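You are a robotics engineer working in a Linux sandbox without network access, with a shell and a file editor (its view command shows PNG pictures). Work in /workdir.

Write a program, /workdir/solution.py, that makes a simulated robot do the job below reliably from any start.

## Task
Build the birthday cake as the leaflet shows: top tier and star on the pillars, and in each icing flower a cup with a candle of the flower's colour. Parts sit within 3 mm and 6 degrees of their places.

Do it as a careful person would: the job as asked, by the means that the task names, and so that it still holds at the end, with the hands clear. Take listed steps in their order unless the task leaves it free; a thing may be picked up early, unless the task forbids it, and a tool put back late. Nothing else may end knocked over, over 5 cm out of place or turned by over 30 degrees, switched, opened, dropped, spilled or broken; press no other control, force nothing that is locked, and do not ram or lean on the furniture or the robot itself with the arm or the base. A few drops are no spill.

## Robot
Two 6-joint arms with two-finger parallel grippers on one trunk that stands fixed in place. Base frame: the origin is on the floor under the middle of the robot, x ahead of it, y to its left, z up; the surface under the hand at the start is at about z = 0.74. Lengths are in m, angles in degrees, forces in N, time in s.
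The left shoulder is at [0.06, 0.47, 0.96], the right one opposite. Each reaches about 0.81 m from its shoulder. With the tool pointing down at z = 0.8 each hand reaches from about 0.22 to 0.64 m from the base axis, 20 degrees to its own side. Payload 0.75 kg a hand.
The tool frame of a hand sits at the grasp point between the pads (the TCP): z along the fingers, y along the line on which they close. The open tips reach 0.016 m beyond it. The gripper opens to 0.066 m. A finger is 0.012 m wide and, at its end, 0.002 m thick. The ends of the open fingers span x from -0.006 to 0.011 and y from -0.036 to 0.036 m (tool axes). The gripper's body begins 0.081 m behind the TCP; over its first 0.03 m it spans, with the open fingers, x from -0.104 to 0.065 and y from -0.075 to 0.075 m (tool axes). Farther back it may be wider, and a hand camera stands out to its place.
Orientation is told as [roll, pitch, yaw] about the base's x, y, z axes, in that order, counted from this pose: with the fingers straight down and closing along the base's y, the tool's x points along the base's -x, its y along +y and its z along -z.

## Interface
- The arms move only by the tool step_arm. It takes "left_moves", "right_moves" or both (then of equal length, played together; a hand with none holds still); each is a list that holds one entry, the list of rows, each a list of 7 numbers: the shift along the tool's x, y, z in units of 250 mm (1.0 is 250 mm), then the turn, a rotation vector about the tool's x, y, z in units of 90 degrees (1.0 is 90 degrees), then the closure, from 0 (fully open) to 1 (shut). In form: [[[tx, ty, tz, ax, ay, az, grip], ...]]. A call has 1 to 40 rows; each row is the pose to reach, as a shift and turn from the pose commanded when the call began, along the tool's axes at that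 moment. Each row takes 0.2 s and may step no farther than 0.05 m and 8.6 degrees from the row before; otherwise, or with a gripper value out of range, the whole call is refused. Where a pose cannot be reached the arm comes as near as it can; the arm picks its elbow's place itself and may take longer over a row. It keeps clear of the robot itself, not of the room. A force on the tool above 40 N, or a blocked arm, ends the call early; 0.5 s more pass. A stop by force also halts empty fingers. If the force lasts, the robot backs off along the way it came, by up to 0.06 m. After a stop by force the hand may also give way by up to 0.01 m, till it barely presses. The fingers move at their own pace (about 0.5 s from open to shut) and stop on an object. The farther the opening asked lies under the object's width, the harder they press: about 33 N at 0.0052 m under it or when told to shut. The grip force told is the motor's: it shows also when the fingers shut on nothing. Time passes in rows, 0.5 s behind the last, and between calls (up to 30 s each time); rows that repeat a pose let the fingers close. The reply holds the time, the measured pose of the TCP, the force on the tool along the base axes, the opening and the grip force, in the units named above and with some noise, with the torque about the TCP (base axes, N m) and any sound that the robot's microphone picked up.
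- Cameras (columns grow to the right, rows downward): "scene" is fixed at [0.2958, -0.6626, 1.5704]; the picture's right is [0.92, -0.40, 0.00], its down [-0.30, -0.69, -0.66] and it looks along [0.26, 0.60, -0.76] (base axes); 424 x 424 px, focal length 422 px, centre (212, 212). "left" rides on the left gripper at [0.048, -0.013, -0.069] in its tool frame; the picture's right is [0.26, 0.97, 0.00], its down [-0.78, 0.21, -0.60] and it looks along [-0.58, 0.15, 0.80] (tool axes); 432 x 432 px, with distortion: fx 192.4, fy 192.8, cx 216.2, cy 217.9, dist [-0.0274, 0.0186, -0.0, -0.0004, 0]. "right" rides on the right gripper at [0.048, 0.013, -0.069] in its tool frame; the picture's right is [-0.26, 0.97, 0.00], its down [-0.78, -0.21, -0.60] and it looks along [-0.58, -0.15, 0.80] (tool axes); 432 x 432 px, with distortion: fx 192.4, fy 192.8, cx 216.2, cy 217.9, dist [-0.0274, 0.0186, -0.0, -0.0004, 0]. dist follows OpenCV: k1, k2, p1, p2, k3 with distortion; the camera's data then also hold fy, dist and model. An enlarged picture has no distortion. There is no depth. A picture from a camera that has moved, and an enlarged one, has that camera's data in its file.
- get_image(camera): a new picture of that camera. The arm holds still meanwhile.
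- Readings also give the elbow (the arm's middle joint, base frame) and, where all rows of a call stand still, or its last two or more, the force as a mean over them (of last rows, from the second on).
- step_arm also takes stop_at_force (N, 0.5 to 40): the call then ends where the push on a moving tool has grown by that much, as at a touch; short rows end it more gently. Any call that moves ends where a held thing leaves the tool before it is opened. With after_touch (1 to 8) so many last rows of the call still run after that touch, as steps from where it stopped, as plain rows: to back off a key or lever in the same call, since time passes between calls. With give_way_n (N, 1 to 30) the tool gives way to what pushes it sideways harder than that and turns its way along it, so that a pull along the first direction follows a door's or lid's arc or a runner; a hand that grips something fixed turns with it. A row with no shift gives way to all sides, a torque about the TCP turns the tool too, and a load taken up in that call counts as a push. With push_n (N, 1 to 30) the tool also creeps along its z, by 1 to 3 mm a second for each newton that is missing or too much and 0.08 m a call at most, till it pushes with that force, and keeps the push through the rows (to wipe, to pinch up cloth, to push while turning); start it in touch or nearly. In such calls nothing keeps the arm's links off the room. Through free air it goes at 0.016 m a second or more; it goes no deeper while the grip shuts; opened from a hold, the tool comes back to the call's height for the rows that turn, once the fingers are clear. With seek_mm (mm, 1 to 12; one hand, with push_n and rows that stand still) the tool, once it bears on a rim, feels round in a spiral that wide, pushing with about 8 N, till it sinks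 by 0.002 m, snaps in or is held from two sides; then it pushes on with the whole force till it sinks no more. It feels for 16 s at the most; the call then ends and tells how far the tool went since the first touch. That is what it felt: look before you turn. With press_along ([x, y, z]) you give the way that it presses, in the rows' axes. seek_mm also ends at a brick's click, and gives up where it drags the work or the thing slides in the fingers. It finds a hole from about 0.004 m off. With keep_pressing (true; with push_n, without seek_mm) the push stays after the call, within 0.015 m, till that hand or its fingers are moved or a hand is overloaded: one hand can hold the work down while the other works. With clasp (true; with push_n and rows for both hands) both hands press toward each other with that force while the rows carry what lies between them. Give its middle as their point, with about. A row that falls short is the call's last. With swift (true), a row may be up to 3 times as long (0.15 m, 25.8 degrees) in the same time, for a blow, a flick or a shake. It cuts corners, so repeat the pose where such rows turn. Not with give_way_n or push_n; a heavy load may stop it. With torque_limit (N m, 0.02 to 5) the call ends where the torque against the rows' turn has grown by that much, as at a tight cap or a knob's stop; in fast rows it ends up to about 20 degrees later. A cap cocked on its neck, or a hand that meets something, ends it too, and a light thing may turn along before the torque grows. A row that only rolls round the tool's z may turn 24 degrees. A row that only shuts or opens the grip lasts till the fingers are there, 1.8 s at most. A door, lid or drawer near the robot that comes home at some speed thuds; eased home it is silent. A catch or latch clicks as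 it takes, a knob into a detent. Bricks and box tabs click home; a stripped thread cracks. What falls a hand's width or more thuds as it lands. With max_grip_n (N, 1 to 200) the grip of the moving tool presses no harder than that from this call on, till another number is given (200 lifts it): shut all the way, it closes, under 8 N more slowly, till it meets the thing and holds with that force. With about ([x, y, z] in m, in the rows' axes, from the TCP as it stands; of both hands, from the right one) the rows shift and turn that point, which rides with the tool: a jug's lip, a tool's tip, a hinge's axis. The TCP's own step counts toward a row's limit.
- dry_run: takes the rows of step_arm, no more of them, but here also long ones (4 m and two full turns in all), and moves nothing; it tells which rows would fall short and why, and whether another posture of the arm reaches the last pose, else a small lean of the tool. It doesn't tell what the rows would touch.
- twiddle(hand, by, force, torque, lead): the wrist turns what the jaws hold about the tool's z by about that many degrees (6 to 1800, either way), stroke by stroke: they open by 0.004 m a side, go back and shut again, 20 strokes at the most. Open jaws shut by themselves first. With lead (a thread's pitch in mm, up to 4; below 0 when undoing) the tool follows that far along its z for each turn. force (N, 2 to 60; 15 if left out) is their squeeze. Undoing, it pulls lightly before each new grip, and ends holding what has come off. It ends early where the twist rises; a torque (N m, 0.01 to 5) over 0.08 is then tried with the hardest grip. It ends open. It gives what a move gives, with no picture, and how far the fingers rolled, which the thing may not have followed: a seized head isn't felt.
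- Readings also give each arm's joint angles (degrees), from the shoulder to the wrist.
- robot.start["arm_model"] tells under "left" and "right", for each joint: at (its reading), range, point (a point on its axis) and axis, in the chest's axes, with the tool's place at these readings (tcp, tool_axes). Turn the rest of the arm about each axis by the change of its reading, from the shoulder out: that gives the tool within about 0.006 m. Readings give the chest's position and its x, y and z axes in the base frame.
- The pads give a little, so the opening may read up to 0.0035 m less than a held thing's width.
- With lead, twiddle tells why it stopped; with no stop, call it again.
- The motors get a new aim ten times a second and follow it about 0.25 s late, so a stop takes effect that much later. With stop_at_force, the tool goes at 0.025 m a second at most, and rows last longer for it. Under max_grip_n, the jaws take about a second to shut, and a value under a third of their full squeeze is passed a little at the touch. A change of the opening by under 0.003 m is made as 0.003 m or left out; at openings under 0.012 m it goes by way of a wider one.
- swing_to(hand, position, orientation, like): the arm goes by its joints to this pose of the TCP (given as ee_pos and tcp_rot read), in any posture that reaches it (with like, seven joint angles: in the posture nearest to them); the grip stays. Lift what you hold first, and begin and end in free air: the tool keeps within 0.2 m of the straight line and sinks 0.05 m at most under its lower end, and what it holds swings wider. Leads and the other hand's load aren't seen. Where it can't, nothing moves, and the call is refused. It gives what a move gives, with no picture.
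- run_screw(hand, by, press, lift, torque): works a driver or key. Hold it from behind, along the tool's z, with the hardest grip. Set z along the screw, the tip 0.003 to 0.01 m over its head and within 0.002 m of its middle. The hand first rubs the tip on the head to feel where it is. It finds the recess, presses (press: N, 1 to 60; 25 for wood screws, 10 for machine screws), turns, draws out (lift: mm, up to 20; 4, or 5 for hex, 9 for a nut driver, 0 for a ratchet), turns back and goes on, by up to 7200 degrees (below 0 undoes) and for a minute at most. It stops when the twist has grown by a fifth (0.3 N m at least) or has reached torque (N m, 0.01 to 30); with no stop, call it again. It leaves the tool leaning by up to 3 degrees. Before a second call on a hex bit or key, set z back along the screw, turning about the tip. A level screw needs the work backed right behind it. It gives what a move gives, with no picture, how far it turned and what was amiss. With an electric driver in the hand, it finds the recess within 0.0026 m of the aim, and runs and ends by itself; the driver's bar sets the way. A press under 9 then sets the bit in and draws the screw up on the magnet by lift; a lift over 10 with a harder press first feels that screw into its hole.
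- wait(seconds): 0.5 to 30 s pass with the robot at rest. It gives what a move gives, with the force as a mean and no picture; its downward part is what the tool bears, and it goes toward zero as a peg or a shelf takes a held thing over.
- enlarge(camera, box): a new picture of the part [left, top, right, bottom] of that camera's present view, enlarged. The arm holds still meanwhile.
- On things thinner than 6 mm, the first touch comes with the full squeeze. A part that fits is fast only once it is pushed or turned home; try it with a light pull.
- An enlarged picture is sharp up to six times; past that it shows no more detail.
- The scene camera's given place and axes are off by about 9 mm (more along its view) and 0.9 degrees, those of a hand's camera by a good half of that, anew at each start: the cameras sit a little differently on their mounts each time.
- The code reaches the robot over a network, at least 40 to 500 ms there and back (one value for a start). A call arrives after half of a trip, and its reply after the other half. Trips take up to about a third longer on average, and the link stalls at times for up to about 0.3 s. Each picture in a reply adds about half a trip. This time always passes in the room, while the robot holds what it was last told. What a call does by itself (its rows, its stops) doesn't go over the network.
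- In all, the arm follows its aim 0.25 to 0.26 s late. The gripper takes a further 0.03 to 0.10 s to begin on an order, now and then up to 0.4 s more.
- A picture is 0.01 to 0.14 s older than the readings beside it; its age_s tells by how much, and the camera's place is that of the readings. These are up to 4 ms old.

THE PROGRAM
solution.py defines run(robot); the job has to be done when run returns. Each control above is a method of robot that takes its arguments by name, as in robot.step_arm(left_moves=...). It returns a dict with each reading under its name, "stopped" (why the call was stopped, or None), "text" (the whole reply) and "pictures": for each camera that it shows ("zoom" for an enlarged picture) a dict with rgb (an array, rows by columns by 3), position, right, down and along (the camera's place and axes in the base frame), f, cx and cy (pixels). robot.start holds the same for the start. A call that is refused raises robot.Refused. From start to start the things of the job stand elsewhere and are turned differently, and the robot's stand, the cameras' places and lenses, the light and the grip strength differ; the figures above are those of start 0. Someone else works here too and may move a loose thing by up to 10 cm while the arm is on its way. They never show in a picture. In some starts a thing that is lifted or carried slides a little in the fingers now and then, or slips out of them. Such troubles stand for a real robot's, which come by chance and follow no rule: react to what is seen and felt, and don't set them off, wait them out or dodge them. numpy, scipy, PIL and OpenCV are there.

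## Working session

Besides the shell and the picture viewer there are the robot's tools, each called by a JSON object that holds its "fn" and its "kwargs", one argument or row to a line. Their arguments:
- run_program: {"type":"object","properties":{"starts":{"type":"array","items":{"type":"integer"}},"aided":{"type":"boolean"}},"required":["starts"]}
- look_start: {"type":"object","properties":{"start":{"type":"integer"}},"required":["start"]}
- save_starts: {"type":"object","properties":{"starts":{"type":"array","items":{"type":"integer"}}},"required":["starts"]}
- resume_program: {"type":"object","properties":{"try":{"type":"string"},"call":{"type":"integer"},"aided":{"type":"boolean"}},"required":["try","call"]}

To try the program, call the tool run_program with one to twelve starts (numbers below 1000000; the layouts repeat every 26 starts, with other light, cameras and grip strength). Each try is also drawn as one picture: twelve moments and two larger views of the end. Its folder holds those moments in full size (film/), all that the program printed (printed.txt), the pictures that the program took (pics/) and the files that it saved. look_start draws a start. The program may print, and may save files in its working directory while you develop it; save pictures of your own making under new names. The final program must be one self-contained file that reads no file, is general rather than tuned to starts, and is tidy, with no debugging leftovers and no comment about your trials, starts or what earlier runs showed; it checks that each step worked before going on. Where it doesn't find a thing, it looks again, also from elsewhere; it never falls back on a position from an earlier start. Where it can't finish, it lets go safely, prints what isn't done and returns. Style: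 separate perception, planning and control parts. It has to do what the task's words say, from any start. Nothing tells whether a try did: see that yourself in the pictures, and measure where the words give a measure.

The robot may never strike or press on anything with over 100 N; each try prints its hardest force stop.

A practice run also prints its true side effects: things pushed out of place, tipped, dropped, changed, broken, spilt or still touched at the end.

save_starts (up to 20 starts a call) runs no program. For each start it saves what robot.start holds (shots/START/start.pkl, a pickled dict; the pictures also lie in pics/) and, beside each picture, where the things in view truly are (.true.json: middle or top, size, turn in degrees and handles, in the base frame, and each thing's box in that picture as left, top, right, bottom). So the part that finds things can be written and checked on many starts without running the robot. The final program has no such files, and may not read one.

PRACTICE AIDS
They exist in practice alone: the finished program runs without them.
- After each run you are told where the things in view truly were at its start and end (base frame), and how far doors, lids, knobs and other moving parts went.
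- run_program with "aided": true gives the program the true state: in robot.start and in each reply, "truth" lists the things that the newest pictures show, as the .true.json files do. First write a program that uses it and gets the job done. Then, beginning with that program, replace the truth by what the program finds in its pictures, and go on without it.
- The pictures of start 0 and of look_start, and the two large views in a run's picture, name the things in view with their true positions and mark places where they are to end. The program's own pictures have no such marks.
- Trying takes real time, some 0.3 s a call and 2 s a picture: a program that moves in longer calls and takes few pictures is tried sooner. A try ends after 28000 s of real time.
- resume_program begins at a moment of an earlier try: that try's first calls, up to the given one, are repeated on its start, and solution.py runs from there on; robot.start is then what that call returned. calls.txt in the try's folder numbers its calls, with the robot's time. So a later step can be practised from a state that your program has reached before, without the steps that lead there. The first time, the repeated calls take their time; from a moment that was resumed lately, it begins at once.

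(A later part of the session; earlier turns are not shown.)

```bash
cd /workdir; cat src/g_moves.py
```

```text
# ======================================================================================
# Planning: how a part is taken and put, and how the cake is brought within reach
# ======================================================================================

def awkwardness(q):
    """A cost for postures in which the arm is hard to control."""
    return (np.maximum(0, 50 - q[..., 2] / DEG) ** 2 / 400 + np.maximum(0, 35 - q[..., 4] / DEG) ** 2 / 300
            + np.maximum(0, np.abs(q[..., 3]) / DEG - 80) / 60
            + np.maximum(0, np.abs(q[..., 5]) / DEG - 155) / 20)


class Stations:
    """Short paths of tool poses along which an arm might work, with their costs.

    Each pose of a path has its own obstacles. A cost is a lower bound until the room along
    its path is checked; slack is taken off the safety margins.
    """

    def __init__(self, arm, paths, scenes, opening, slack=0.0):
        self.arm, self.paths, self.scenes, self.opening, self.slack = arm, paths, scenes, opening, slack
        self.q = np.full(paths.shape[:-2] + (6,), np.nan)
        downward = paths[..., 0, 2, 2] < 0.1
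        self.q[downward] = arm.kinematics.joints(paths[downward])
        cost = awkwardness(self.q).mean(-1) + length(np.diff(self.q, axis=-2)).sum(-1)
        self.cost, self.checked = np.where(np.isnan(cost), np.inf, cost), np.zeros(cost.shape, bool)

    @classmethod
    def from_above(cls, arm, tools, obstacles, opening, rise, slack=0.0):
        paths = shift(np.outer([0, rise / 2, rise], Z)) @ tools[..., None, :, :]
        return cls(arm, paths, [obstacles] * 3, opening, slack)

    @classmethod
    def from_behind(cls, arm, tools, obstacles, opening, slack=0.0):
        return cls(arm, tools[..., None, :, :] @ np.array([np.eye(4), STAND_OFF]), [obstacles] * 2, opening, slack)

    def check(self, merit, count=40):
        """Checks the room at the unchecked stations of least finite merit."""
        merit = np.where(self.checked, np.inf, merit).ravel()
        which = np.argsort(merit)[:min(count, np.isfinite(merit).sum())]
        self.checked.flat[which] = True
        q, least = self.q.reshape(self.cost.size, -1, 6)[which], np.full(len(which), 5 * MM)
        for level, stride in [(0, 11), (0, 1)] + [(level, 3) for level in range(1, q.shape[1])]:
            left = least >= -self.slack
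            if left.any():
                spare = room(self.arm, q[left, level], self.scenes[level], self.opening, 5 * MM, stride)
                least[left] = np.minimum(least[left], spare)
        self.cost.flat[which] += np.where(least < -self.slack, np.inf, (1 - least / (5 * MM)) ** 2)

    def best(self, limit=np.inf, extra=0.0):
        """Index of the cheapest station with room, or None if it costs more than a limit."""
        while (merit := self.cost + extra).min() < limit:
            index = np.unravel_index(merit.argmin(), merit.shape)
            if self.checked[index]:
                return index
            self.check(np.where(merit < limit, merit, np.inf))
        return None

    def assortment(self, limit):
        """The indices of the cheapest station with room in every third row, as far as it is under a limit."""
        rows = np.arange(0, len(self.cost), 3)
        wanted = np.isin(np.arange(len(self.cost)), rows)[:, None] & (self.cost < limit)
        self.check(np.where(wanted, self.cost, np.inf), wanted.sum())
        return [(row, self.cost[row].argmin()) for row in rows if self.cost[row].min() < limit]


def cheapest(first, second, limit, symmetry=0):
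    """The pair of stations in one row that costs least, under a limit: its cost and indices, or None.

    With a symmetry, only columns that lie an equal part of a whole turn apart go together.
    """
    def mates(costs):
        if not symmetry:
            return costs.min(1, keepdims=True)
        return np.tile(costs.reshape(len(costs), symmetry, -1).min(1), symmetry)

    while (total := first.cost + mates(second.cost)).min() < limit:
        one = np.unravel_index(total.argmin(), total.shape)
        alone = np.full(total.shape, np.inf)
        alone[one] = 0
        other = np.unravel_index((second.cost + mates(alone)).argmin(), second.cost.shape)
        if first.checked[one] and second.checked[other]:
            return total[one], one, other
        for own, partner in ((first, second), (second, first)):
            merit = own.cost + mates(partner.cost)
            if not own.checked.flat[merit.argmin()]:
                own.check(np.where(merit < limit, merit, np.inf))
    return None


class Transfer:
    """How an arm takes a part (a grip, and the tool in the part's frame) and where it goes.

    It goes to a place on the cake, or is passed on at the goal by a sequel of the other arm,
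    which may have places to put it in. With neither, it is laid at the goal to be taken anew.
    """

    def __init__(self, arm, part, grip, grasp, goal=None, place=None, cost=0.0):
        self.arm, self.part, self.grip, self.grasp = arm, part, grip, grasp
        self.goal, self.place, self.cost = goal, place, cost
        self.sequel, self.places_ahead = None, []


class Push:
    """One straight push on the cake's foil with shut fingers: the tool at the touch, and the way."""

    def __init__(self, arm, tool, way):
        self.arm, self.tool, self.way = arm, tool, way


def steepest(poses, grasps):
    """For each row of grasps and each pose of a part, the tool pose that is most upright."""
    columns = np.einsum("pi,rsi->rps", poses[:, 2, :3], grasps[..., :3, 2]).argmin(-1)
    return poses @ np.take_along_axis(grasps, columns[..., None, None], 1)


def on_its_rest(part):
    """A part's pose, lifted onto the surface under it where it was measured a little too low."""
    sunk = np.array([TABLE_Z, BOARD_TOP, CAKE_TOP]) - apply(part.pose, part.shape.corners)[:, 2].min()
    return shift(Z * sunk[sunk < 3 * MM].max(initial=0.0)) @ part.pose


def laying_poses(world, part):
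    """Poses in which a part may be laid on a free spot of a board, or of the table between the arms."""
    kind = part.kind
    x, y = combinations([-0.05, 0.0, 0.05], [-0.09, -0.045, 0.0, 0.045, 0.09])
    spots = [apply(board.pose, np.c_[x, y, 0 * x]) for board in world.named("board")]
    nearest = max(0.26, world.table_edge + 0.03 + kind.shape.radius)
    x, y = combinations(nearest + np.arange(5) * 0.04, np.arange(-0.12, 0.13, 0.04))
    on_table = np.c_[x, y, 0 * x + TABLE_Z]
    spots.append(on_table[clearance(world.named("board", "cake", "leaflet"), on_table, 0.1) > kind.shape.radius + 0.015])
    spots, others = np.vstack(spots), [thing for thing in world.loose if thing is not part]
    spots = spots[clearance(others, spots + 0.01 * Z, 0.1) > kind.shape.radius + 0.015]
    lying = shift(-apply(kind.stances[0], kind.shape.centre) * [1, 1, 0]) @ kind.stances[0]
    yaws = [-15, 0, 15, 165, 180, 195] if kind.rolls else range(0, 360, 20)    # not towards the table's edge
    return (shift(spots)[:, None] @ turn(Z, np.radians(yaws)) @ lying).reshape(-1, 4, 4)


GRAZE = shift(2 * MM * Z)                 # the fingertips may graze the surface that a part rests on
STAND_OFF = shift(-0.035 * Z)             # in a hand-over, a hand comes and goes along its fingers
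FINGERTIP = np.array([PAD_X, 0, 16 * MM])
PUSH_GAP, PUSH_RISE = 0.01, 0.03          # the fingers come down and go up this far from the foil
PATIENCES = [(2.2, 0.0, 0.0), (3.5, 1.5 * MM, 0.0), (7.0, 3.5 * MM, 0.0), (11.0, 3.5 * MM, 3 * MM)]


class Planner:
    """Chooses the next move for the world as it stands.

    Its patience sets a limit of cost, a slack that is taken off the safety margins, and a
    leeway that is taken off them too to reach a cornered part.
    """

    def __init__(self, arms, world, patience):
        self.arms, self.world, self.patience = arms, world, patience
        self.limit, self.slack, self.leeway = PATIENCES[patience]
        self.nearest = world.table_edge + 0.09                            # to the robot that the cake may come
        self.within_reach = np.array([max(0.41, self.nearest), -0.02])    # where it is easiest for both arms
        self.taking, self.putting = functools.cache(self.taking), functools.cache(self.putting)

    def next_move(self, places):
        """A transfer or a push that helps to fill one of the places, or None."""
        parts = sorted(self.world.parts_for(places[0]), key=lambda part: -self.nearness(part))
        return (self.direct(places, parts) or first_answer(self.handover(places, part) for part in parts)
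                or self.roundabout(places, parts) or self.fetch_cake() or self.clear_cake())

    def wary(self, stations):
        """The stations, made dearer where they are like poses at which something has failed."""
        for failed in self.world.failures:
            near = length(stations.paths[..., :3, 3] - failed[:3, 3]) < 12 * MM
            near[near] = (stations.paths[near][:, :3, :3] * failed[:3, :3]).sum((1, 2)) > 1 + 2 * np.cos(20 * DEG)
            stations.cost += 0.6 * near.any(-1)
        return stations

    # ---- Transfers

    def taking(self, arm, part, grip):
        stations = Stations.from_above(arm, GRAZE @ on_its_rest(part) @ grip.grasps, self.world.around([part]),
                                       grip.opening, part.kind.rise, self.slack + self.leeway)
        stations.cost += grip.cost
        return self.wary(stations)

    def putting(self, arm, place, grip):
        return Stations.from_above(arm, self.world.cake.pose @ place.local @ grip.grasps, self.world.around(),
                                   grip.opening, place.kind.rise, self.slack - 1.5 * MM)

    def nearness(self, part):
        """A bonus for a part that lies in the way of the cake."""
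        here = self.world.cake.pose[:2, 3]
        return 0.8 * (length(part.centre[:2] - np.linspace(here, self.within_reach, 5)).min() < FOIL_RADIUS + 0.06)

    @staticmethod
    def remoteness(arm, goal, place):
        """A bonus for the far pillars, to which the near ones would bar the way."""
        return 25 * (place.name == "pillar") * length(goal[:3, 3] - arm.kinematics.shoulder)

    def direct(self, places, parts):
        """The best transfer of one of the parts to one of the places, or None."""
        best, bound = None, np.inf
        for arm, part, place in itertools.product(self.arms, parts, places):
            goal = self.world.cake.pose @ place.local
            bias = -self.nearness(part) - self.remoteness(arm, goal, place)
            for grip in part.kind.grips:
                taking = self.taking(arm, part, grip)
                limit = min(self.limit, bound - bias)
                found = taking.cost.min() < limit and cheapest(
                    taking, self.putting(arm, place, grip), limit, part.kind.symmetry)
                if found:
                    cost, one, other = found
                    turned = goal @ turn(Z, grip.sides[other[1]] - grip.sides[one[1]])
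                    best, bound = Transfer(arm, part, grip, grip.grasps[one], turned, place, cost), cost + bias
        return best

    def holds(self, arm, part):
        """The ways in which an arm holds a part, or can take it just to pass it on."""
        if arm.load is part:
            yield Transfer(arm, part, arm.grip, inverse(arm.hold))
        for grip in part.kind.other_grips if part in self.world.loose else ():
            taking = self.taking(arm, part, grip)
            for index in taking.assortment(self.limit):
                yield Transfer(arm, part, grip, grip.grasps[index], cost=taking.cost[index])

    def receptions(self, arm, kind, places):
        """For each grip, rows of its grasps by which an arm could put a part in, if any, and their costs."""
        for grip in kind.grips:
            costs = np.where(np.arange(len(grip.grasps)) % 3 | len(places), np.inf, grip.cost)
            for putting in (self.putting(arm, place, grip) for place in places):
                for index in putting.assortment(self.limit):
                    costs[index[0]] = min(costs[index[0]], putting.cost[index] + grip.cost)
            if np.isfinite(costs).any():
                yield grip, grip.grasps[np.isfinite(costs)], costs[np.isfinite(costs), None]

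    def handover(self, places, part):
        """A good way to pass a part through the air to an arm that can put it in one of the places, or None.

        Without places, any grasp of the other arm will do.
        """
        offers = []
        for giver, taker in itertools.permutations(self.arms):
            for grip, grasps, costs in self.receptions(taker, part.kind, places):
                for offer in self.holds(giver, part):
                    fingers = hand_things(offer.grasp, offer.grip.opening)
                    spare = hand_room(grasps[:, ::3], fingers, grip.opening, 6 * MM, 3)
                    total = costs + np.where(spare > 2 * MM, (1 - spare / (6 * MM)) ** 2, np.inf)
                    best = np.unravel_index(total.argmin(), total.shape)
                    offer.cost += total[best]
                    offer.sequel, offer.places_ahead = Transfer(taker, part, grip, grasps[:, ::3][best]), places
                    offers.append(offer)
        offers = sorted((offer for offer in offers if offer.cost < self.limit), key=lambda offer: offer.cost)
        return first_answer(self.meeting(offer) for offer in offers[:12])

    def meeting(self, giving):
        """The transfer with a goal in the air at which both arms are at ease and have room, or None."""
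        taking, obstacles = giving.sequel, self.world.around([giving.part])
        x, y, z, heading, tilt, spin = combinations(
            (0.34, 0.42, 0.5), (-0.06, 0.0, 0.06), (0.96, 1.03), np.arange(-150, 151, 25) * DEG,
            np.arange(25, 86, 15) * DEG, np.arange(0, 360, 20) * DEG)
        poses = shift(np.c_[x, y, z]) @ tool_attitude(heading, tilt, spin) @ inverse(giving.grasp)
        poses = poses[clearance(obstacles, np.c_[x, y, z], 0.08) > 0.07]
        give, take = (Stations.from_behind(own.arm, poses[:, None] @ own.grasp, obstacles, own.grip.opening, -4 * MM)
                      for own in (giving, taking))
        for stations in (give, take):
            self.wary(stations).cost += (1 + stations.paths[..., 0, 2, 2]) ** 2 / 2
        for _ in range(8):
            if not (found := cheapest(give, take, self.limit)):
                return None
            index = found[1]
            giver = arm_things(giving.arm, give.q[index][0], giving.grip.width)
            if room(taking.arm, take.q[index], giver, taking.grip.opening).min() > 1.5 * MM:
                giving.goal = poses[index[0]]
                return giving
            give.cost[index] = np.inf
        return None

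    def receiving(self, giving):
        """The best way for an arm to take a part from the other hand, with little turning, or None."""
        giver, taker, part, offers = giving.arm, giving.sequel.arm, giving.part, []
        obstacles = (self.world.around() + arm_things(giver, giver.q, giver.opening)
                     + hand_things(giver.tool, giver.grip.opening))
        for grip, grasps, costs in self.receptions(taker, part.kind, giving.places_ahead):
            stations = Stations.from_behind(taker, part.pose @ grasps, obstacles, grip.opening, self.slack)
            stations.cost += costs + 5 * np.nan_to_num(travel_time(stations.q[..., -1, :], taker.q))
            if index := stations.best(self.limit + 1):
                offers.append(Transfer(taker, part, grip, grasps[index], cost=stations.cost[index]))
        return min(offers, key=lambda offer: offer.cost, default=None)

    def roundabout(self, places, parts):
        """A way to lay one of the parts where an arm can take it and put it in, or None."""
        arms = sorted(self.arms, key=lambda arm: length(arm.kinematics.shoulder - parts[0].centre))
        return first_answer(self.relay(part, arm, grip, row) for arm in arms if not parts[0].kind.rolls
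                            for grip, row in self.wishes(arm, places) for part in parts)

    def wishes(self, arm, places):
        """Grips, each with a row of its grasps, by which an arm could put in a part that it finds laid down."""
        kind = places[0].kind
        for place, grip in itertools.product(places, kind.grips[::-1]):
            lean = lean_of(TOOL_DOWN @ steepest(kind.stances[0][None], grip.grasps))
            extra = np.where(lean < 47 * DEG, 0.5 * lean, np.inf)
            if index := self.putting(arm, place, grip).best(self.limit / 2, extra):
                yield grip, index[0]

    def relay(self, part, taker=None, wanted=None, row=None):
        """The best way to lay a part elsewhere: for an arm to take it by a wanted grip, if one is given."""
        kind, obstacles, best, limit = part.kind, self.world.around([part]), None, self.limit + 1.5
        grips = [(arm, grip) for arm in self.arms for grip in kind.grips + kind.other_grips
                 if self.taking(arm, part, grip).best(self.limit)]
        if not grips:
            return None
        poses = laying_poses(self.world, part)
        if taker:
            tools = steepest(poses, wanted.grasps[[row]])[0]
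            afterwards = Stations.from_above(taker, GRAZE @ tools, obstacles, wanted.opening, kind.rise, self.slack)
            givers = np.min([length(poses[:, :3, 3] - arm.kinematics.shoulder) for arm, _ in grips], axis=0)
            afterwards.check(afterwards.cost + np.maximum(0, givers - 0.6) * 10, 200)
            costs = np.where(afterwards.checked, afterwards.cost, np.inf)
        else:
            costs = np.where(poses[:, 2, 3] > BOARD_TOP - 2 * MM, 0.0, np.inf)
        poses, costs = poses[costs < self.limit / 2], costs[costs < self.limit / 2]
        for arm, grip in grips if len(poses) else ():
            tools = steepest(poses, grip.grasps)
            laying = Stations.from_above(arm, GRAZE @ GRAZE @ tools, obstacles, grip.opening, kind.rise)
            laying.cost += costs
            if found := cheapest(self.taking(arm, part, grip), laying, limit):
                limit, one, other = found
                goal = tools[other] @ inverse(grip.grasps[one])
                best = Transfer(arm, part, grip, grip.grasps[one], goal, None, limit)
        return best

    def onward(self, arm, places, planned=None):
        """The best way on for a held part: to one of the places, with little turning of the hand."""
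        part, offers = arm.load, []
        for place in places:
            seat, symmetry = self.world.seat(place), part.kind.symmetry
            turns = np.linspace(0, 2 * np.pi, symmetry or 108, endpoint=False)
            first = 0 if symmetry else yaw_of(part.pose if planned is None else planned) - yaw_of(seat)
            goals = seat @ turn(Z, first + turns)
            stations = Stations.from_above(arm, goals @ inverse(arm.hold), self.world.around(),
                                           arm.grip.opening, part.kind.rise, self.slack)
            away = np.nan_to_num(travel_time(stations.q[:, -1], arm.q))
            if index := self.wary(stations).best(self.limit, 4 * np.minimum(away, 0.1) + 0.3 * away):
                offers.append(Transfer(arm, part, arm.grip, None, goals[index], place, stations.cost[index]))
        return min(offers, key=lambda offer: offer.cost - self.remoteness(arm, offer.goal, offer.place), default=None)

    def setting_down(self, arm):
        """The best way to lay a held part down anywhere: as it rests, or else with the hand upright."""
        part, poses = arm.load, laying_poses(self.world, arm.load)
        grasps = turn(Z, SIDES[::18] if part.name == "star" else SIDES) @ inverse(arm.hold)
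        upright = shift(poses[:, :3, 3]) @ tool_attitude(yaw_of(poses), 0.0)
        fingers = apply(np.array(finger_poses(np.eye(4), arm.grip.opening)), FINGER.corners)
        carried = np.vstack([apply(arm.hold, part.shape.corners), *fingers])
        surfaces = apply(poses, part.shape.corners)[..., 2].min(1)
        for tools in (steepest(poses, grasps[None])[0], upright):
            tools = shift(np.outer(surfaces - apply(tools, carried)[..., 2].min(1), Z)) @ tools
            stations = Stations.from_above(arm, GRAZE @ tools, self.world.around(),
                                           arm.grip.opening, part.kind.rise, self.slack)
            if index := self.wary(stations).best(self.limit):
                return Transfer(arm, part, arm.grip, None, tools[index] @ arm.hold, None, stations.cost[index])
        return None

    def clear_cake(self):
        """A transfer that takes a part out of the cake's way, or None."""
        return first_answer(self.relay(part) for part in self.world.loose
                     if self.nearness(part) and part.centre[2] < BOARD_TOP and not part.was_laid)

    # ---- Pushes

    def fetch_cake(self):
        return self.push(self.within_reach, 0.06)

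    def push(self, target, longest):
        """The push that brings the cake nearest to a point, or None."""
        here, others = self.world.cake.pose[:3, 3] * [1, 1, 0], self.world.fixtures + self.world.loose
        distances = np.arange(0, longest + MM, 0.01)
        ways = apply(turn(Z, np.arange(0, 360, 10) * DEG), np.outer(distances, X))
        rims = (here + ways)[:, :, None] + circle(FOIL_RADIUS, (TABLE_Z + 6 * MM) * Z)
        spare = clearance(others, rims).min(2)
        if not self.slack:    # leave room for the fingers to push it away from a board again
            spare = np.minimum(spare, clearance(self.world.named("board"), rims, 0.06).min(2) - 0.03)
        free = np.minimum.accumulate(spare >= np.minimum(spare[:, :1] - 0.5 * MM, 4 * MM + 0.1 * distances), 1)
        free &= (here + ways)[..., 0] > min(here[0], self.nearest) - 5 * MM
        gains = free * (length(target[:2] - here[:2]) - length(target[:2] - (here + ways)[..., :2]))
        for heading in np.argsort(-gains.max(1))[:(gains.max(1) > 4 * MM).sum()]:
            way = ways[heading, gains[heading].argmax()]
            offers = [(stations.cost[index], Push(stations.arm, stations.paths[index][0], way))
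                      for stations in (self.pushing(arm, way) for arm in self.arms if not arm.load)
                      if (index := stations.best(self.limit))]
            if offers:
                return min(offers, key=lambda offer: offer[0])[1]
        return None

    def pushing(self, arm, way):
        """Stations at which the shut fingertips push the cake's foil along a way."""
        cake, ahead = self.world.cake.pose, unit(way)
        veer, tilt, spin = combinations(
            np.arange(-75, 76, 15) * DEG, np.arange(25, 61, 5) * DEG, np.arange(4) * 90 * DEG)
        touch = cake[:3, 3] * [1, 1, 0] - ahead * (FOIL_RADIUS + 2 * MM) + (TABLE_Z + 6 * MM) * Z
        tools = shift(touch) @ tool_attitude(bearing(way) + veer, tilt, spin) @ shift(-FINGERTIP)
        back, up, none = -PUSH_GAP * ahead, PUSH_RISE * Z, np.zeros(3)
        offsets, scenes = [], []
        for moved, aside in ((none, none), (way / 2, none), (way, none), (none, back), (none, back + up), (way, back + up)):
            offsets.append(moved + aside)
            scenes.append([Thing("icing", ICING, thing.pose) if thing.name == "cake" and not aside.any() else thing
                           for thing in self.world.around(cake=shift(moved) @ cake)])
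        stations = Stations(arm, shift(np.array(offsets)) @ tools[:, None], scenes, 1 * MM)
        stations.cost = np.nan_to_num(awkwardness(stations.q).max(-1), nan=np.inf, posinf=np.inf) + 0.2 * veer ** 2
        return self.wary(stations)


def easiest(arms, world, question):
    """The first answer to a question from planners that put up with more and more."""
    for patience in range(len(PATIENCES)):
        if answer := question(Planner(arms, world, patience)):
            return answer
    raise Trouble("no move was found that has room")
```

```bash
cd /workdir; cat src/d_finding.py
```

```text
# ======================================================================================
# Perception: finding things by their colours, and calibrating the arms on the cake
# ======================================================================================

def ramp(value, low, high):
    return np.clip((value - low) / (high - low), 0, 1)


WOOD = np.array([0.27, 0.0, -0.54])    # logarithm of the table's colour, without a cast


def colour_balance(view):
    """Gains that give the table its usual colour in a view; None if too little of it shows."""
    pixels = view.project([0.55, -0.05, TABLE_Z] + offset_grid(0.2, 0.005) * [1, 2.2, 1])
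    colours = view.lookup(view.smooth, pixels[None])[0]
    logs = np.log(colours[view.contains(pixels, 20) & (colours.max(1) > 55) & (colours.max(1) < 250)] + 6)
    if len(logs) < 400:
        return None
    yellowness = logs @ [0.5, 0.5, -1]
    wood = np.median(logs[yellowness >= np.percentile(yellowness, 70)], axis=0)
    gains = np.clip(WOOD - (wood - wood[1]), -0.35, 0.35)
    return np.exp(gains - gains.min())


def likeness(view, colour):
    """How much each pixel looks like a colour, from 0 to 1. A speck also stands out around it."""
    colours = np.float32(view.smooth * view.balance)
    colours += ramp(view.smooth, 238, 252) * (colours.max(2, keepdims=True) - colours)    # burnt-out channels
    red, green, blue = np.moveaxis(np.log(colours + 6), -1, 0)
    red, blue, lit = red - green, blue - green, ramp(view.smooth.max(2), 30, 55)

    def standing_out(value):
        size = int(np.clip(0.035 * view.focal / (view.eye[2] - TABLE_Z), 9, 99)) | 1
        return cv2.morphologyEx(value, cv2.MORPH_TOPHAT, np.ones((size, size), np.uint8))

    from_white = np.hypot(red - 0.02, (blue + 0.12) * 0.7)
    looks = {
        "mint": lambda: ramp(-red, 0.0, 0.07) * ramp(blue, -0.5, -0.35) * ramp(-blue, -0.15, -0.05),
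        "pale": lambda: ramp(-red, -0.09, -0.02) * ramp(blue, -0.45, -0.3) * ramp(-blue, -0.15, -0.05),
        "pink": lambda: ramp(red, 0.25, 0.4) * ramp(blue, -0.25, -0.12),
        "blue": lambda: ramp(blue, 0.05, 0.2) * ramp(-red, 0.05, 0.15),
        "yellow": lambda: ramp(-blue, 0.35, 0.6) * ramp(-red, -0.35, -0.25),
        "white": lambda: ramp(-from_white, -0.15, -0.07),
        "board": lambda: ramp(red + blue, -0.08, 0.06) * ramp(red, -0.05, 0.05),
        "wood": lambda: ramp(-blue, 0.2, 0.32) * ramp(red, 0.05, 0.14),
        "white speck": lambda: ramp(-from_white, -0.2, -0.1) * ramp(standing_out(-from_white), 0.04, 0.12),
        "pink speck": lambda: ramp(standing_out(red), 0.06, 0.22) * ramp(red + 1.5 * blue, 0.1, 0.3),
        "blue speck": lambda: ramp(standing_out(blue - red), 0.08, 0.28) * ramp(blue, -0.08, 0.06),
        "yellow speck": lambda: ramp(standing_out(-blue), 0.12, 0.35) * ramp(-red, -0.5, -0.38),
        "gold speck": lambda: ramp(standing_out(-blue), 0.15, 0.4) * ramp(-blue, 0.55, 0.8),
    }
    return (lit * looks[colour]()).astype(np.float32)


class Mosaic:
    """Colours that several views agree on, in level layers over a part of the table."""

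    def __init__(self, views, low, high, cell=2 * MM, ignored=()):
        self.views, self.low, self.cell = views, np.asarray(low, float)[:2], cell
        self.size = tuple(int(n) for n in (np.asarray(high)[:2] - self.low) / cell + 1)
        self.x, self.y = np.meshgrid(*(a + cell * np.arange(n) for a, n in zip(self.low, self.size)))
        self.clear = [np.float32(~view.covered_by(
            [t for t in view.occluders if t.name == "finger"] + list(ignored))) for view in views]
        self.likeness, self.layers = {}, {}

    def points(self, z):
        return np.dstack([self.x, self.y, np.full_like(self.x, z)])

    def layer(self, colour, z):
        level = int(round(z / self.cell))
        if colour not in self.likeness:
            self.likeness[colour] = [np.dstack([likeness(view, colour) * clear, clear])
                                     for view, clear in zip(self.views, self.clear)]
        if (colour, level) not in self.layers:
            total = np.zeros(self.x.shape + (2,), np.float32)
            for view, image in zip(self.views, self.likeness[colour]):
                plane = np.array([X * self.cell, Y * self.cell, np.r_[self.low, level * self.cell] - view.eye])
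                to_pixels = view.lens @ view.pose[:3, :3].T @ plane.T
                depth = np.float32((to_pixels[2, 0] * (self.x - self.low[0]) + to_pixels[2, 1]
                                    * (self.y - self.low[1])) / self.cell + to_pixels[2, 2])
                weight = (depth > 0.03) * (0.3 / np.maximum(depth, 0.25)) ** 2
                total += weight[..., None] * cv2.warpPerspective(
                    image, to_pixels, self.size, flags=cv2.INTER_LINEAR | cv2.WARP_INVERSE_MAP)
            self.layers[colour, level] = total[..., 0] / (total[..., 1] + 0.15)
        return self.layers[colour, level]

    def votes(self, spots, pose):
        """For a pose over each cell, the weighted sum of what its spots find.

        A spot is a colour, points in the pose's frame, and a weight for their mean.
        """
        votes = np.zeros(self.x.shape, np.float32)
        for colour, points, weight in spots:
            for point in apply(pose, points):
                (x, y), (wide, high) = np.rint(point[:2] / self.cell).astype(int), self.size
                if abs(x) < wide and abs(y) < high:
                    source = self.layer(colour, point[2])[max(y, 0):high + min(y, 0), max(x, 0):wide + min(x, 0)]
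                    votes[max(-y, 0):high - max(y, 0), max(-x, 0):wide - max(x, 0)] += source * (weight / len(points))
        return cv2.blur(votes, (3, 3))

    def footprint(self, things):
        """Mask of the cells under things."""
        mask = np.zeros(self.x.shape, np.uint8)
        for thing in things:
            cells = (apply(thing.pose, thing.shape.corners)[:, :2] - self.low) / self.cell
            cv2.fillConvexPoly(mask, cv2.convexHull(cells.astype(np.int32)), 1)
        return mask > 0

    def above_halo(self, votes, radius):
        """How far votes stand above those on a ring round them."""
        ring = np.rint(circle(radius / self.cell)[:-1:6, :2]).astype(int)
        pad = np.abs(ring).max()
        wide, (rows, columns) = np.pad(votes, pad, mode="edge"), votes.shape
        return votes - sum(wide[y:y + rows, x:x + columns] for x, y in ring + pad) * (1.3 / len(ring))

    def peaks(self, poses, votes, count=1, apart=0.0):
        """The best placings of the poses by their votes, as (vote, pose), a distance apart."""
        best, which = np.full(self.x.shape, -1.0), np.zeros(self.x.shape, int)
        for index, own in enumerate(votes):
            which[own > best] = index
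            best = np.maximum(best, own)
        found = []
        for _ in range(count):
            at = np.unravel_index(best.argmax(), best.shape)
            found.append((best[at], shift([self.x[at], self.y[at], 0]) @ poses[which[at]]))
            best[np.hypot(self.x - self.x[at], self.y - self.y[at]) <= apart] = -1
        return found

    def matches(self, spots, poses, count=1, apart=0.0):
        return self.peaks(poses, (self.votes(spots, pose) for pose in poses), count, apart)


def cake_by_colour(views, around, spread):
    """The level pose near a point at which the flowers best match the colours, with its vote."""
    mosaic = Mosaic(views, around[:2] - spread - 0.08, around[:2] + spread + 0.08, 3 * MM)
    petals = circle(9 * MM)[:-1:12]
    spots = [(colour, flower + petals, 0.11) for colour, flower in zip(FLOWER_COLOURS, FLOWERS)]
    spots.append(("mint", apply(turn(Z, 30 * DEG), FLOWERS), 0.34))
    return mosaic.matches(spots, planar(0, 0, CAKE_TOP, np.arange(0, 180, 6) * DEG))[0]


def frame_of(half_x, half_y, z=0.0):
    """Points round a rectangle."""
    corners = np.array([[1, 1], [-1, 1], [-1, -1], [1, -1], [1, 1]]) * [half_x, half_y]
    return sampled(np.c_[corners, [z] * 5], 0.04)[0]


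def settle_on_edges(thing, views, scenery, tolerances):
    """Fits a thing that stands level; returns the share of its edges that was met."""
    guess = Guess(thing, (20, 20, 0.5), (0.1, 0.1, 5))
    for tolerance in tolerances:
        refine([guess], views, scenery, tolerance)
    return guess.score


def find_fixtures(views, cake):
    """The two boards and the leaflet, as far as they show."""
    mosaic = Mosaic(views, (0.1, -0.8), (1.15, 0.8), 5 * MM, [cake])
    spots = [("board", frame_of(0.102, 0.132), 0.7), ("board", frame_of(0.05, 0.07), 0.3),
             ("board", frame_of(0.122, 0.152), -0.5)]
    found = [(vote, Thing("board", BOARD, pose)) for vote, pose in
             mosaic.matches(spots, planar(0, 0, BOARD_TOP, np.arange(0, 180, 3) * DEG), 2, 0.22)]

    def on_card(across, heights):
        y, z = combinations(across, heights)
        return np.c_[-0.0965 * (1 - z / 0.265), y, z]

    heights = (0.01, 0.05, 0.1, 0.16)
    spots = [("white", on_card(np.linspace(-0.2, 0.2, 7), heights), 1.0),
             ("white", on_card((-0.222, 0.222), heights), -0.4),
             ("white", on_card(np.linspace(-0.2, 0.2, 7), [0.0]) - 0.012 * X, -0.4)]
    found += [(vote, Thing("leaflet", LEAFLET, pose)) for vote, pose in
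              mosaic.matches(spots, planar(0, 0, TABLE_Z, np.arange(-60, 61, 3) * DEG))]
    things = [thing for vote, thing in found if vote > 0.3]
    return [thing for thing in things if settle_on_edges(thing, views, things + [cake], (8 * MM, 3 * MM)) > 0.25]


def find_table_edge(views, things):
    """How far ahead the table begins: where its wood first shows, short of the things that stand on it."""
    nearest = min(apply(thing.pose, thing.shape.corners)[:, 0].min() for thing in things)
    mosaic = Mosaic(views, (nearest - 0.16, -0.5), (nearest + 0.02, 0.5), 4 * MM, things)
    wood = mosaic.layer("wood", TABLE_Z).mean(0)
    return mosaic.x[0, np.argmax(wood[3:] - wood[:-3])] + 6 * MM


def candidates(views, world, name, colour, low, high, fallen=False):
    """Points at which the colours suggest a part that is not yet known, the likeliest first.

    Only a part that may have fallen is sought on the cake too, and in every stance.
    """
    kind, (look, shown) = KINDS[name], KINDS[name].look
    known = [t for t in world.things() if t.name not in ("board", "stand") + ("cake",) * fallen]
    mosaic = Mosaic(views, low, high, ignored=known)
    on_board, at_cake = mosaic.footprint(world.named("board")), mosaic.footprint([world.cake])
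    stances = list(kind.stances) if fallen or name in ("cup", "plate", "tier") else []
    ways = [(BOARD_TOP, stance, on_board) for stance in stances + [kind.in_hole] if stance is not None]
    ways += [(TABLE_Z, stance, ~on_board) for stance in stances]
    ways += [(CAKE_TOP, stance, at_cake) for stance in stances * fallen]
    poses, allowed = [], []
    for z, stance, where in ways:
        long = abs(stance[2, 2]) < 0.5 and np.ptp(shown[:, 2]) > 0.02
        centred = shift(-apply(stance, kind.middle) * [1, 1, 0]) @ stance
        for yaw in np.arange(0, 180, 15 if long else 180) * DEG:
            poses.append(planar(0, 0, z, yaw) @ centred)
            allowed.append(where)
    across = np.ptp(kind.shape.corners[:, 0])
    votes = (mosaic.above_halo(mosaic.votes([(look.format(colour), shown, 1.0)], pose), across + 8 * MM) * where
             for pose, where in zip(poses, allowed))
    return [(vote, apply(pose, kind.middle))
            for vote, pose in mosaic.peaks(poses, votes, 12, max(across, 0.016)) if vote > 0.04]


def colour_of(candle, views):
    """The colour of a candle's stripes."""
    points = apply(candle.pose, on_axis(*range(20, 55)))
    shares = [sum(view.lookup(likeness(view, f"{colour} speck"), view.project(points[None])).mean()
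                  for view in views) for colour in FLOWER_COLOURS[:3]]
    LOG('  colours', np.array(shares) * 10)
    return FLOWER_COLOURS[np.argmax(shares)]


def offset_grid(spread, step, axes=(X, Y)):
    ruler = np.arange(-spread, spread + step / 2, step)
    return np.stack(combinations(*[ruler] * len(axes)), -1) @ np.array(axes)


def resting_poses(world, kind, point):
    """The ways in which a part may rest with its middle over a point."""
    near = point + offset_grid(0.01, 0.01)
    on_board = clearance(world.named("board"), near * [1, 1, 0] + (BOARD_TOP - 0.005) * Z) < 0
    on_cake = length((near - world.cake.pose[:3, 3])[:, :2]) < 0.085
    surfaces = ([(BOARD_TOP, stance) for stance in [*kind.stances, kind.in_hole] if on_board.any()]
                + [(CAKE_TOP, stance) for stance in kind.stances if on_cake.any()]
                + [(TABLE_Z, stance) for stance in kind.stances if not (on_board | on_cake).all()])
    poses = []
    for z, stance in surfaces:
        if stance is not None:
            period = 360 if abs(stance[2, 2]) < 0.5 else 360 / kind.symmetry if kind.symmetry else 1
            middle = apply(stance, kind.middle) * [1, 1, 0]
            poses += list(planar(*point[:2], z, np.arange(0, period, 15) * DEG) @ shift(-middle) @ stance)
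    return np.array(poses)


def best_fit(guesses, views, scenery, head_start=0.0):
    """Refines rival guesses of one part and returns the best; the first may have a head start.

    The plate's rim looks the same from each scallop, so those turns are tried as well.
    """
    def best_of(rivals, bonus):
        for rival in rivals:
            refine([rival], views, scenery)
        return max(rivals, key=lambda rival: rival.score + bonus * (rival is rivals[0]))

    best = best_of(guesses, head_start)
    if best.thing.name == "plate":
        poses = best.thing.pose @ turn(Z, np.arange(4) * 22.5 * DEG)
        return best_of([Guess(Part("plate", pose), 0.5, 0.5) for pose in poses], 0.03)
    return best


def fit_part(name, poses, views, scenery, spread):
    """The best fit of a resting part that starts from any of the poses, shifted within a spread."""
    step = max(1.0 * MM, spread / 12)
    starts = best_matches(KINDS[name].shape, poses, offset_grid(spread, step), views, scenery, step, 4)
    return best_fit([Guess(Part(name, pose), (4, 4, 1.5), (2, 2, 15)) for pose in starts], views, scenery)


def fit_again(part, views, scenery):
    """The fit of a resting part at the pose that it had or, if that is poor, a clear one nearby."""
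    guess = best_fit([Guess(Part(part.name, part.pose), (2, 2, 1.5), (1.5, 1.5, 4))], views, scenery)
    if guess.score < 0.8:
        turned = [nudged(part.pose, np.r_[0, 0, 0, angle * Z], part.centre) for angle in np.arange(-24, 25, 6) * DEG]
        nearby = fit_part(part.name, np.array(turned), views, scenery, 10 * MM)
        if nearby.score > max(0.75, guess.score + 0.05):
            return nearby
    return guess


def fit_held(part, tool, views, scenery):
    """The best fit of a held part, which may have slid and swung between the pads."""
    pads, axes = apply(tool, PADS), tool[:3, :3]
    swung = [nudged(part.pose, np.r_[0, 0, 0, angle * axes[:, 1]], pads) for angle in np.arange(-42, 43, 6) * DEG]
    slides = offset_grid(12 * MM, 1.2 * MM, (axes[:, 0], axes[:, 2]))
    starts = [part.pose] + best_matches(part.shape, np.array(swung), slides, views, scenery, 1.2 * MM, 2)
    guesses = [Guess(Part(part.name, pose), (2, 0.7, 2), (1.5, 4, 1.5), axes, pads) for pose in starts]
    return best_fit(guesses, views, scenery, 0.04)


def fit_offered(part, tool, own, other):
    """The best fit of a held part in the views of both arms, which disagree a little on where things are.

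    It returns the fit as the holding arm has it, and the shift to where the other arm has the part.
    """
    pads, axes = apply(tool, PADS), tool[:3, :3]
    lengthwise = abs(part.pose[:3, 2] @ axes[:, 1]) > 0.7
    spins = (offset_grid(24 * DEG, 8 * DEG, axes.T[::2]) if lengthwise else offset_grid(42 * DEG, 6 * DEG, axes.T[1:2]))
    swung = np.array([nudged(part.pose, np.r_[0, 0, 0, spin], pads) for spin in spins])
    slides = offset_grid(9 * MM, 1.5 * MM, axes.T[::2])
    misses = offset_grid(4.5 * MM, 1.5 * MM, other.pose[:3, :2].T)
    own_votes, own_shown = overlays(part.shape, swung, slides, own, [], 1 * MM)
    votes, shown = overlays(part.shape, swung, (slides[:, None] + misses).reshape(-1, 3), other, [], 1 * MM)
    shares = (own_votes[..., None] + votes.reshape(len(spins), len(slides), -1)) / (own_shown + shown + 5)[..., None]
    shares *= 1 - 10 * length(slides)[:, None] - 20 * length(misses)
    fits, given = [], other.pose
    for index in np.argsort(-shares.max((1, 2)))[:5]:
        slide, miss = np.unravel_index(shares[index].argmax(), shares[index].shape)
        start = Part(part.name, shift(slides[slide]) @ swung[index])
        guess = Guess(start, (2, 1, 2), 5 if lengthwise else (2, 5, 2), axes, pads)
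        other.pose = shift(-misses[miss]) @ given
        settled = refine([guess], [own, other], [], drift=(0.05 * DEG, 0.7 * DEG))[1]
        other.pose = given
        fits.append((guess, apply(given @ inverse(settled), start.centre) - start.centre))
    return max(fits, key=lambda fit: fit[0].score)


def fit_seated(world, places, views):
    """Fits of the parts of some places, in views whose cameras are first set right by the cake itself."""
    scenery, cake = world.things(), world.cake
    for tolerance in (4 * MM, 2 * MM):
        marks = [Guess(Thing(thing.name, thing.shape, thing.pose), 0.05, 0.05)
                 for thing in [cake] + world.seated() if thing.name != "candle"]
        for view, pose in zip(views, refine(marks, views, scenery, tolerance, 1 * DEG)):
            view.pose = pose
    guesses = [Guess(Part(place.name, place.part.pose), 1, 4, pivot=place.part.pose[:3, 3]) for place in places]
    parts = [place.part for place in places]
    scenery = [thing for thing in scenery if thing not in parts] + [guess.thing for guess in guesses]
    for tolerance in (2 * MM, 1 * MM):
        refine(guesses + marks[:1], views, scenery, tolerance, 0.2 * DEG)
    return guesses


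def facing_like(pose, earlier):
    """The cake looks the same after half a turn: the one of its two poses that is like an earlier one."""
    if earlier is not None and abs(wrap(yaw_of(pose) - yaw_of(earlier))) > np.pi / 2:
        return pose @ turn(Z, np.pi)
    return pose


def fit_cake(world, view, spread):
    """The best fit of the cake, with all that is on it: near its last pose, or where the colours suggest."""
    last, guesses = world.cake.pose, []
    turned = last @ turn(Z, np.arange(-8, 9, 2) * DEG)
    starts = best_matches(CAKE, turned, offset_grid(15 * MM, 1.5 * MM), [view], world.on_cake(), 2 * MM, 1)
    starts.append(facing_like(cake_by_colour([view], last[:3, 3], spread)[1], last))
    for start in starts:
        guesses.append(Guess(Thing("cake", CAKE, start), (6, 6, 0.3), (0.05, 0.05, 6), pivot=start[:3, 3]))
        for tolerance in (4 * MM, 1.5 * MM):
            scenery = [thing for thing in world.around(cake=guesses[-1].thing.pose) if thing.name != "cake"]
            refine(guesses[-1:], [view], scenery, tolerance)
    return max(guesses, key=lambda guess: guess.score + 0.04 * (guess is guesses[0]))


def sight_cake(view, rough):
    """The cake as one picture shows it, with no trust in the camera's pose; None if unclear."""
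    poses = rough @ turn(Z, np.array([-3, 0, 3]) * DEG)
    guesses = []
    for pose in best_matches(CAKE, poses, offset_grid(8 * MM, 1.5 * MM), [view], [], 2 * MM, 2):
        guesses.append(Guess(Thing("cake", CAKE, pose), 20, 5, pivot=pose[:3, 3]))
        for tolerance in (4 * MM, 1.5 * MM):
            refine(guesses[-1:], [view], [], tolerance, drift=1e-6)
    best = max(guesses, key=lambda guess: guess.score)
    return best if best.score > 0.7 and best.seen > 130 else None


class Calibration:
    """Finds the errors of both arms from what their cameras see of the cake."""

    FLOOR = np.diag(np.repeat([0.1 * MM, 0.03 * DEG], 3) ** 2)

    def __init__(self, arms):
        self.arms, self.sightings, self.cakes = arms, [], []

    def add(self, arm, view, guess, moved):
        """Takes in a sighting; one of a cake that has moved counts as one of another cake."""
        if moved:
            self.cakes.append([*guess.thing.pose[:2, 3], yaw_of(guess.thing.pose)])
        doubt = np.linalg.inv(guess.information + guess.stiffness) + self.FLOOR
        self.sightings.append((arm, view.told, inverse(view.pose) @ guess.thing.pose,
                               np.linalg.cholesky(np.linalg.inv(doubt)).T, len(self.cakes) - 1))

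    def solve(self):
        """Sets the arms' errors, and returns the cake's latest pose."""
        groups = []
        for arm in self.arms:
            own = [s[1:] for s in self.sightings if s[0] is arm]
            if own:
                told, seen, weights, which = map(np.array, zip(*own))
                groups.append((arm.kinematics, arm.joints_at(told), seen, weights, which))

        def misfits(values):
            for arm, errors in zip(self.arms, values[:36].reshape(2, 18)):
                arm.kinematics.errors = errors * Kinematics.SPREAD
            x, y, yaw = values[36:].reshape(-1, 3).T
            cakes, out = planar(x, y, CAKE_TOP, yaw), [values[:36]]
            for kinematics, q, seen, weights, which in groups:
                off = difference(kinematics.tool(q) @ kinematics.eye() @ seen, cakes[which])
                off = (weights @ off[..., None])[..., 0]
                out.append((off / (1 + (off ** 2).mean(1, keepdims=True) / 9) ** 0.25).ravel())
            return np.concatenate(out)

        start = np.concatenate([arm.kinematics.errors / Kinematics.SPREAD for arm in self.arms] + self.cakes)
        values = least_squares(misfits, start, x_scale="jac", max_nfev=25).x
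        misfits(values)
        self.cakes = list(values[36:].reshape(-1, 3))
        return planar(*self.cakes[-1][:2], CAKE_TOP, self.cakes[-1][2])
```

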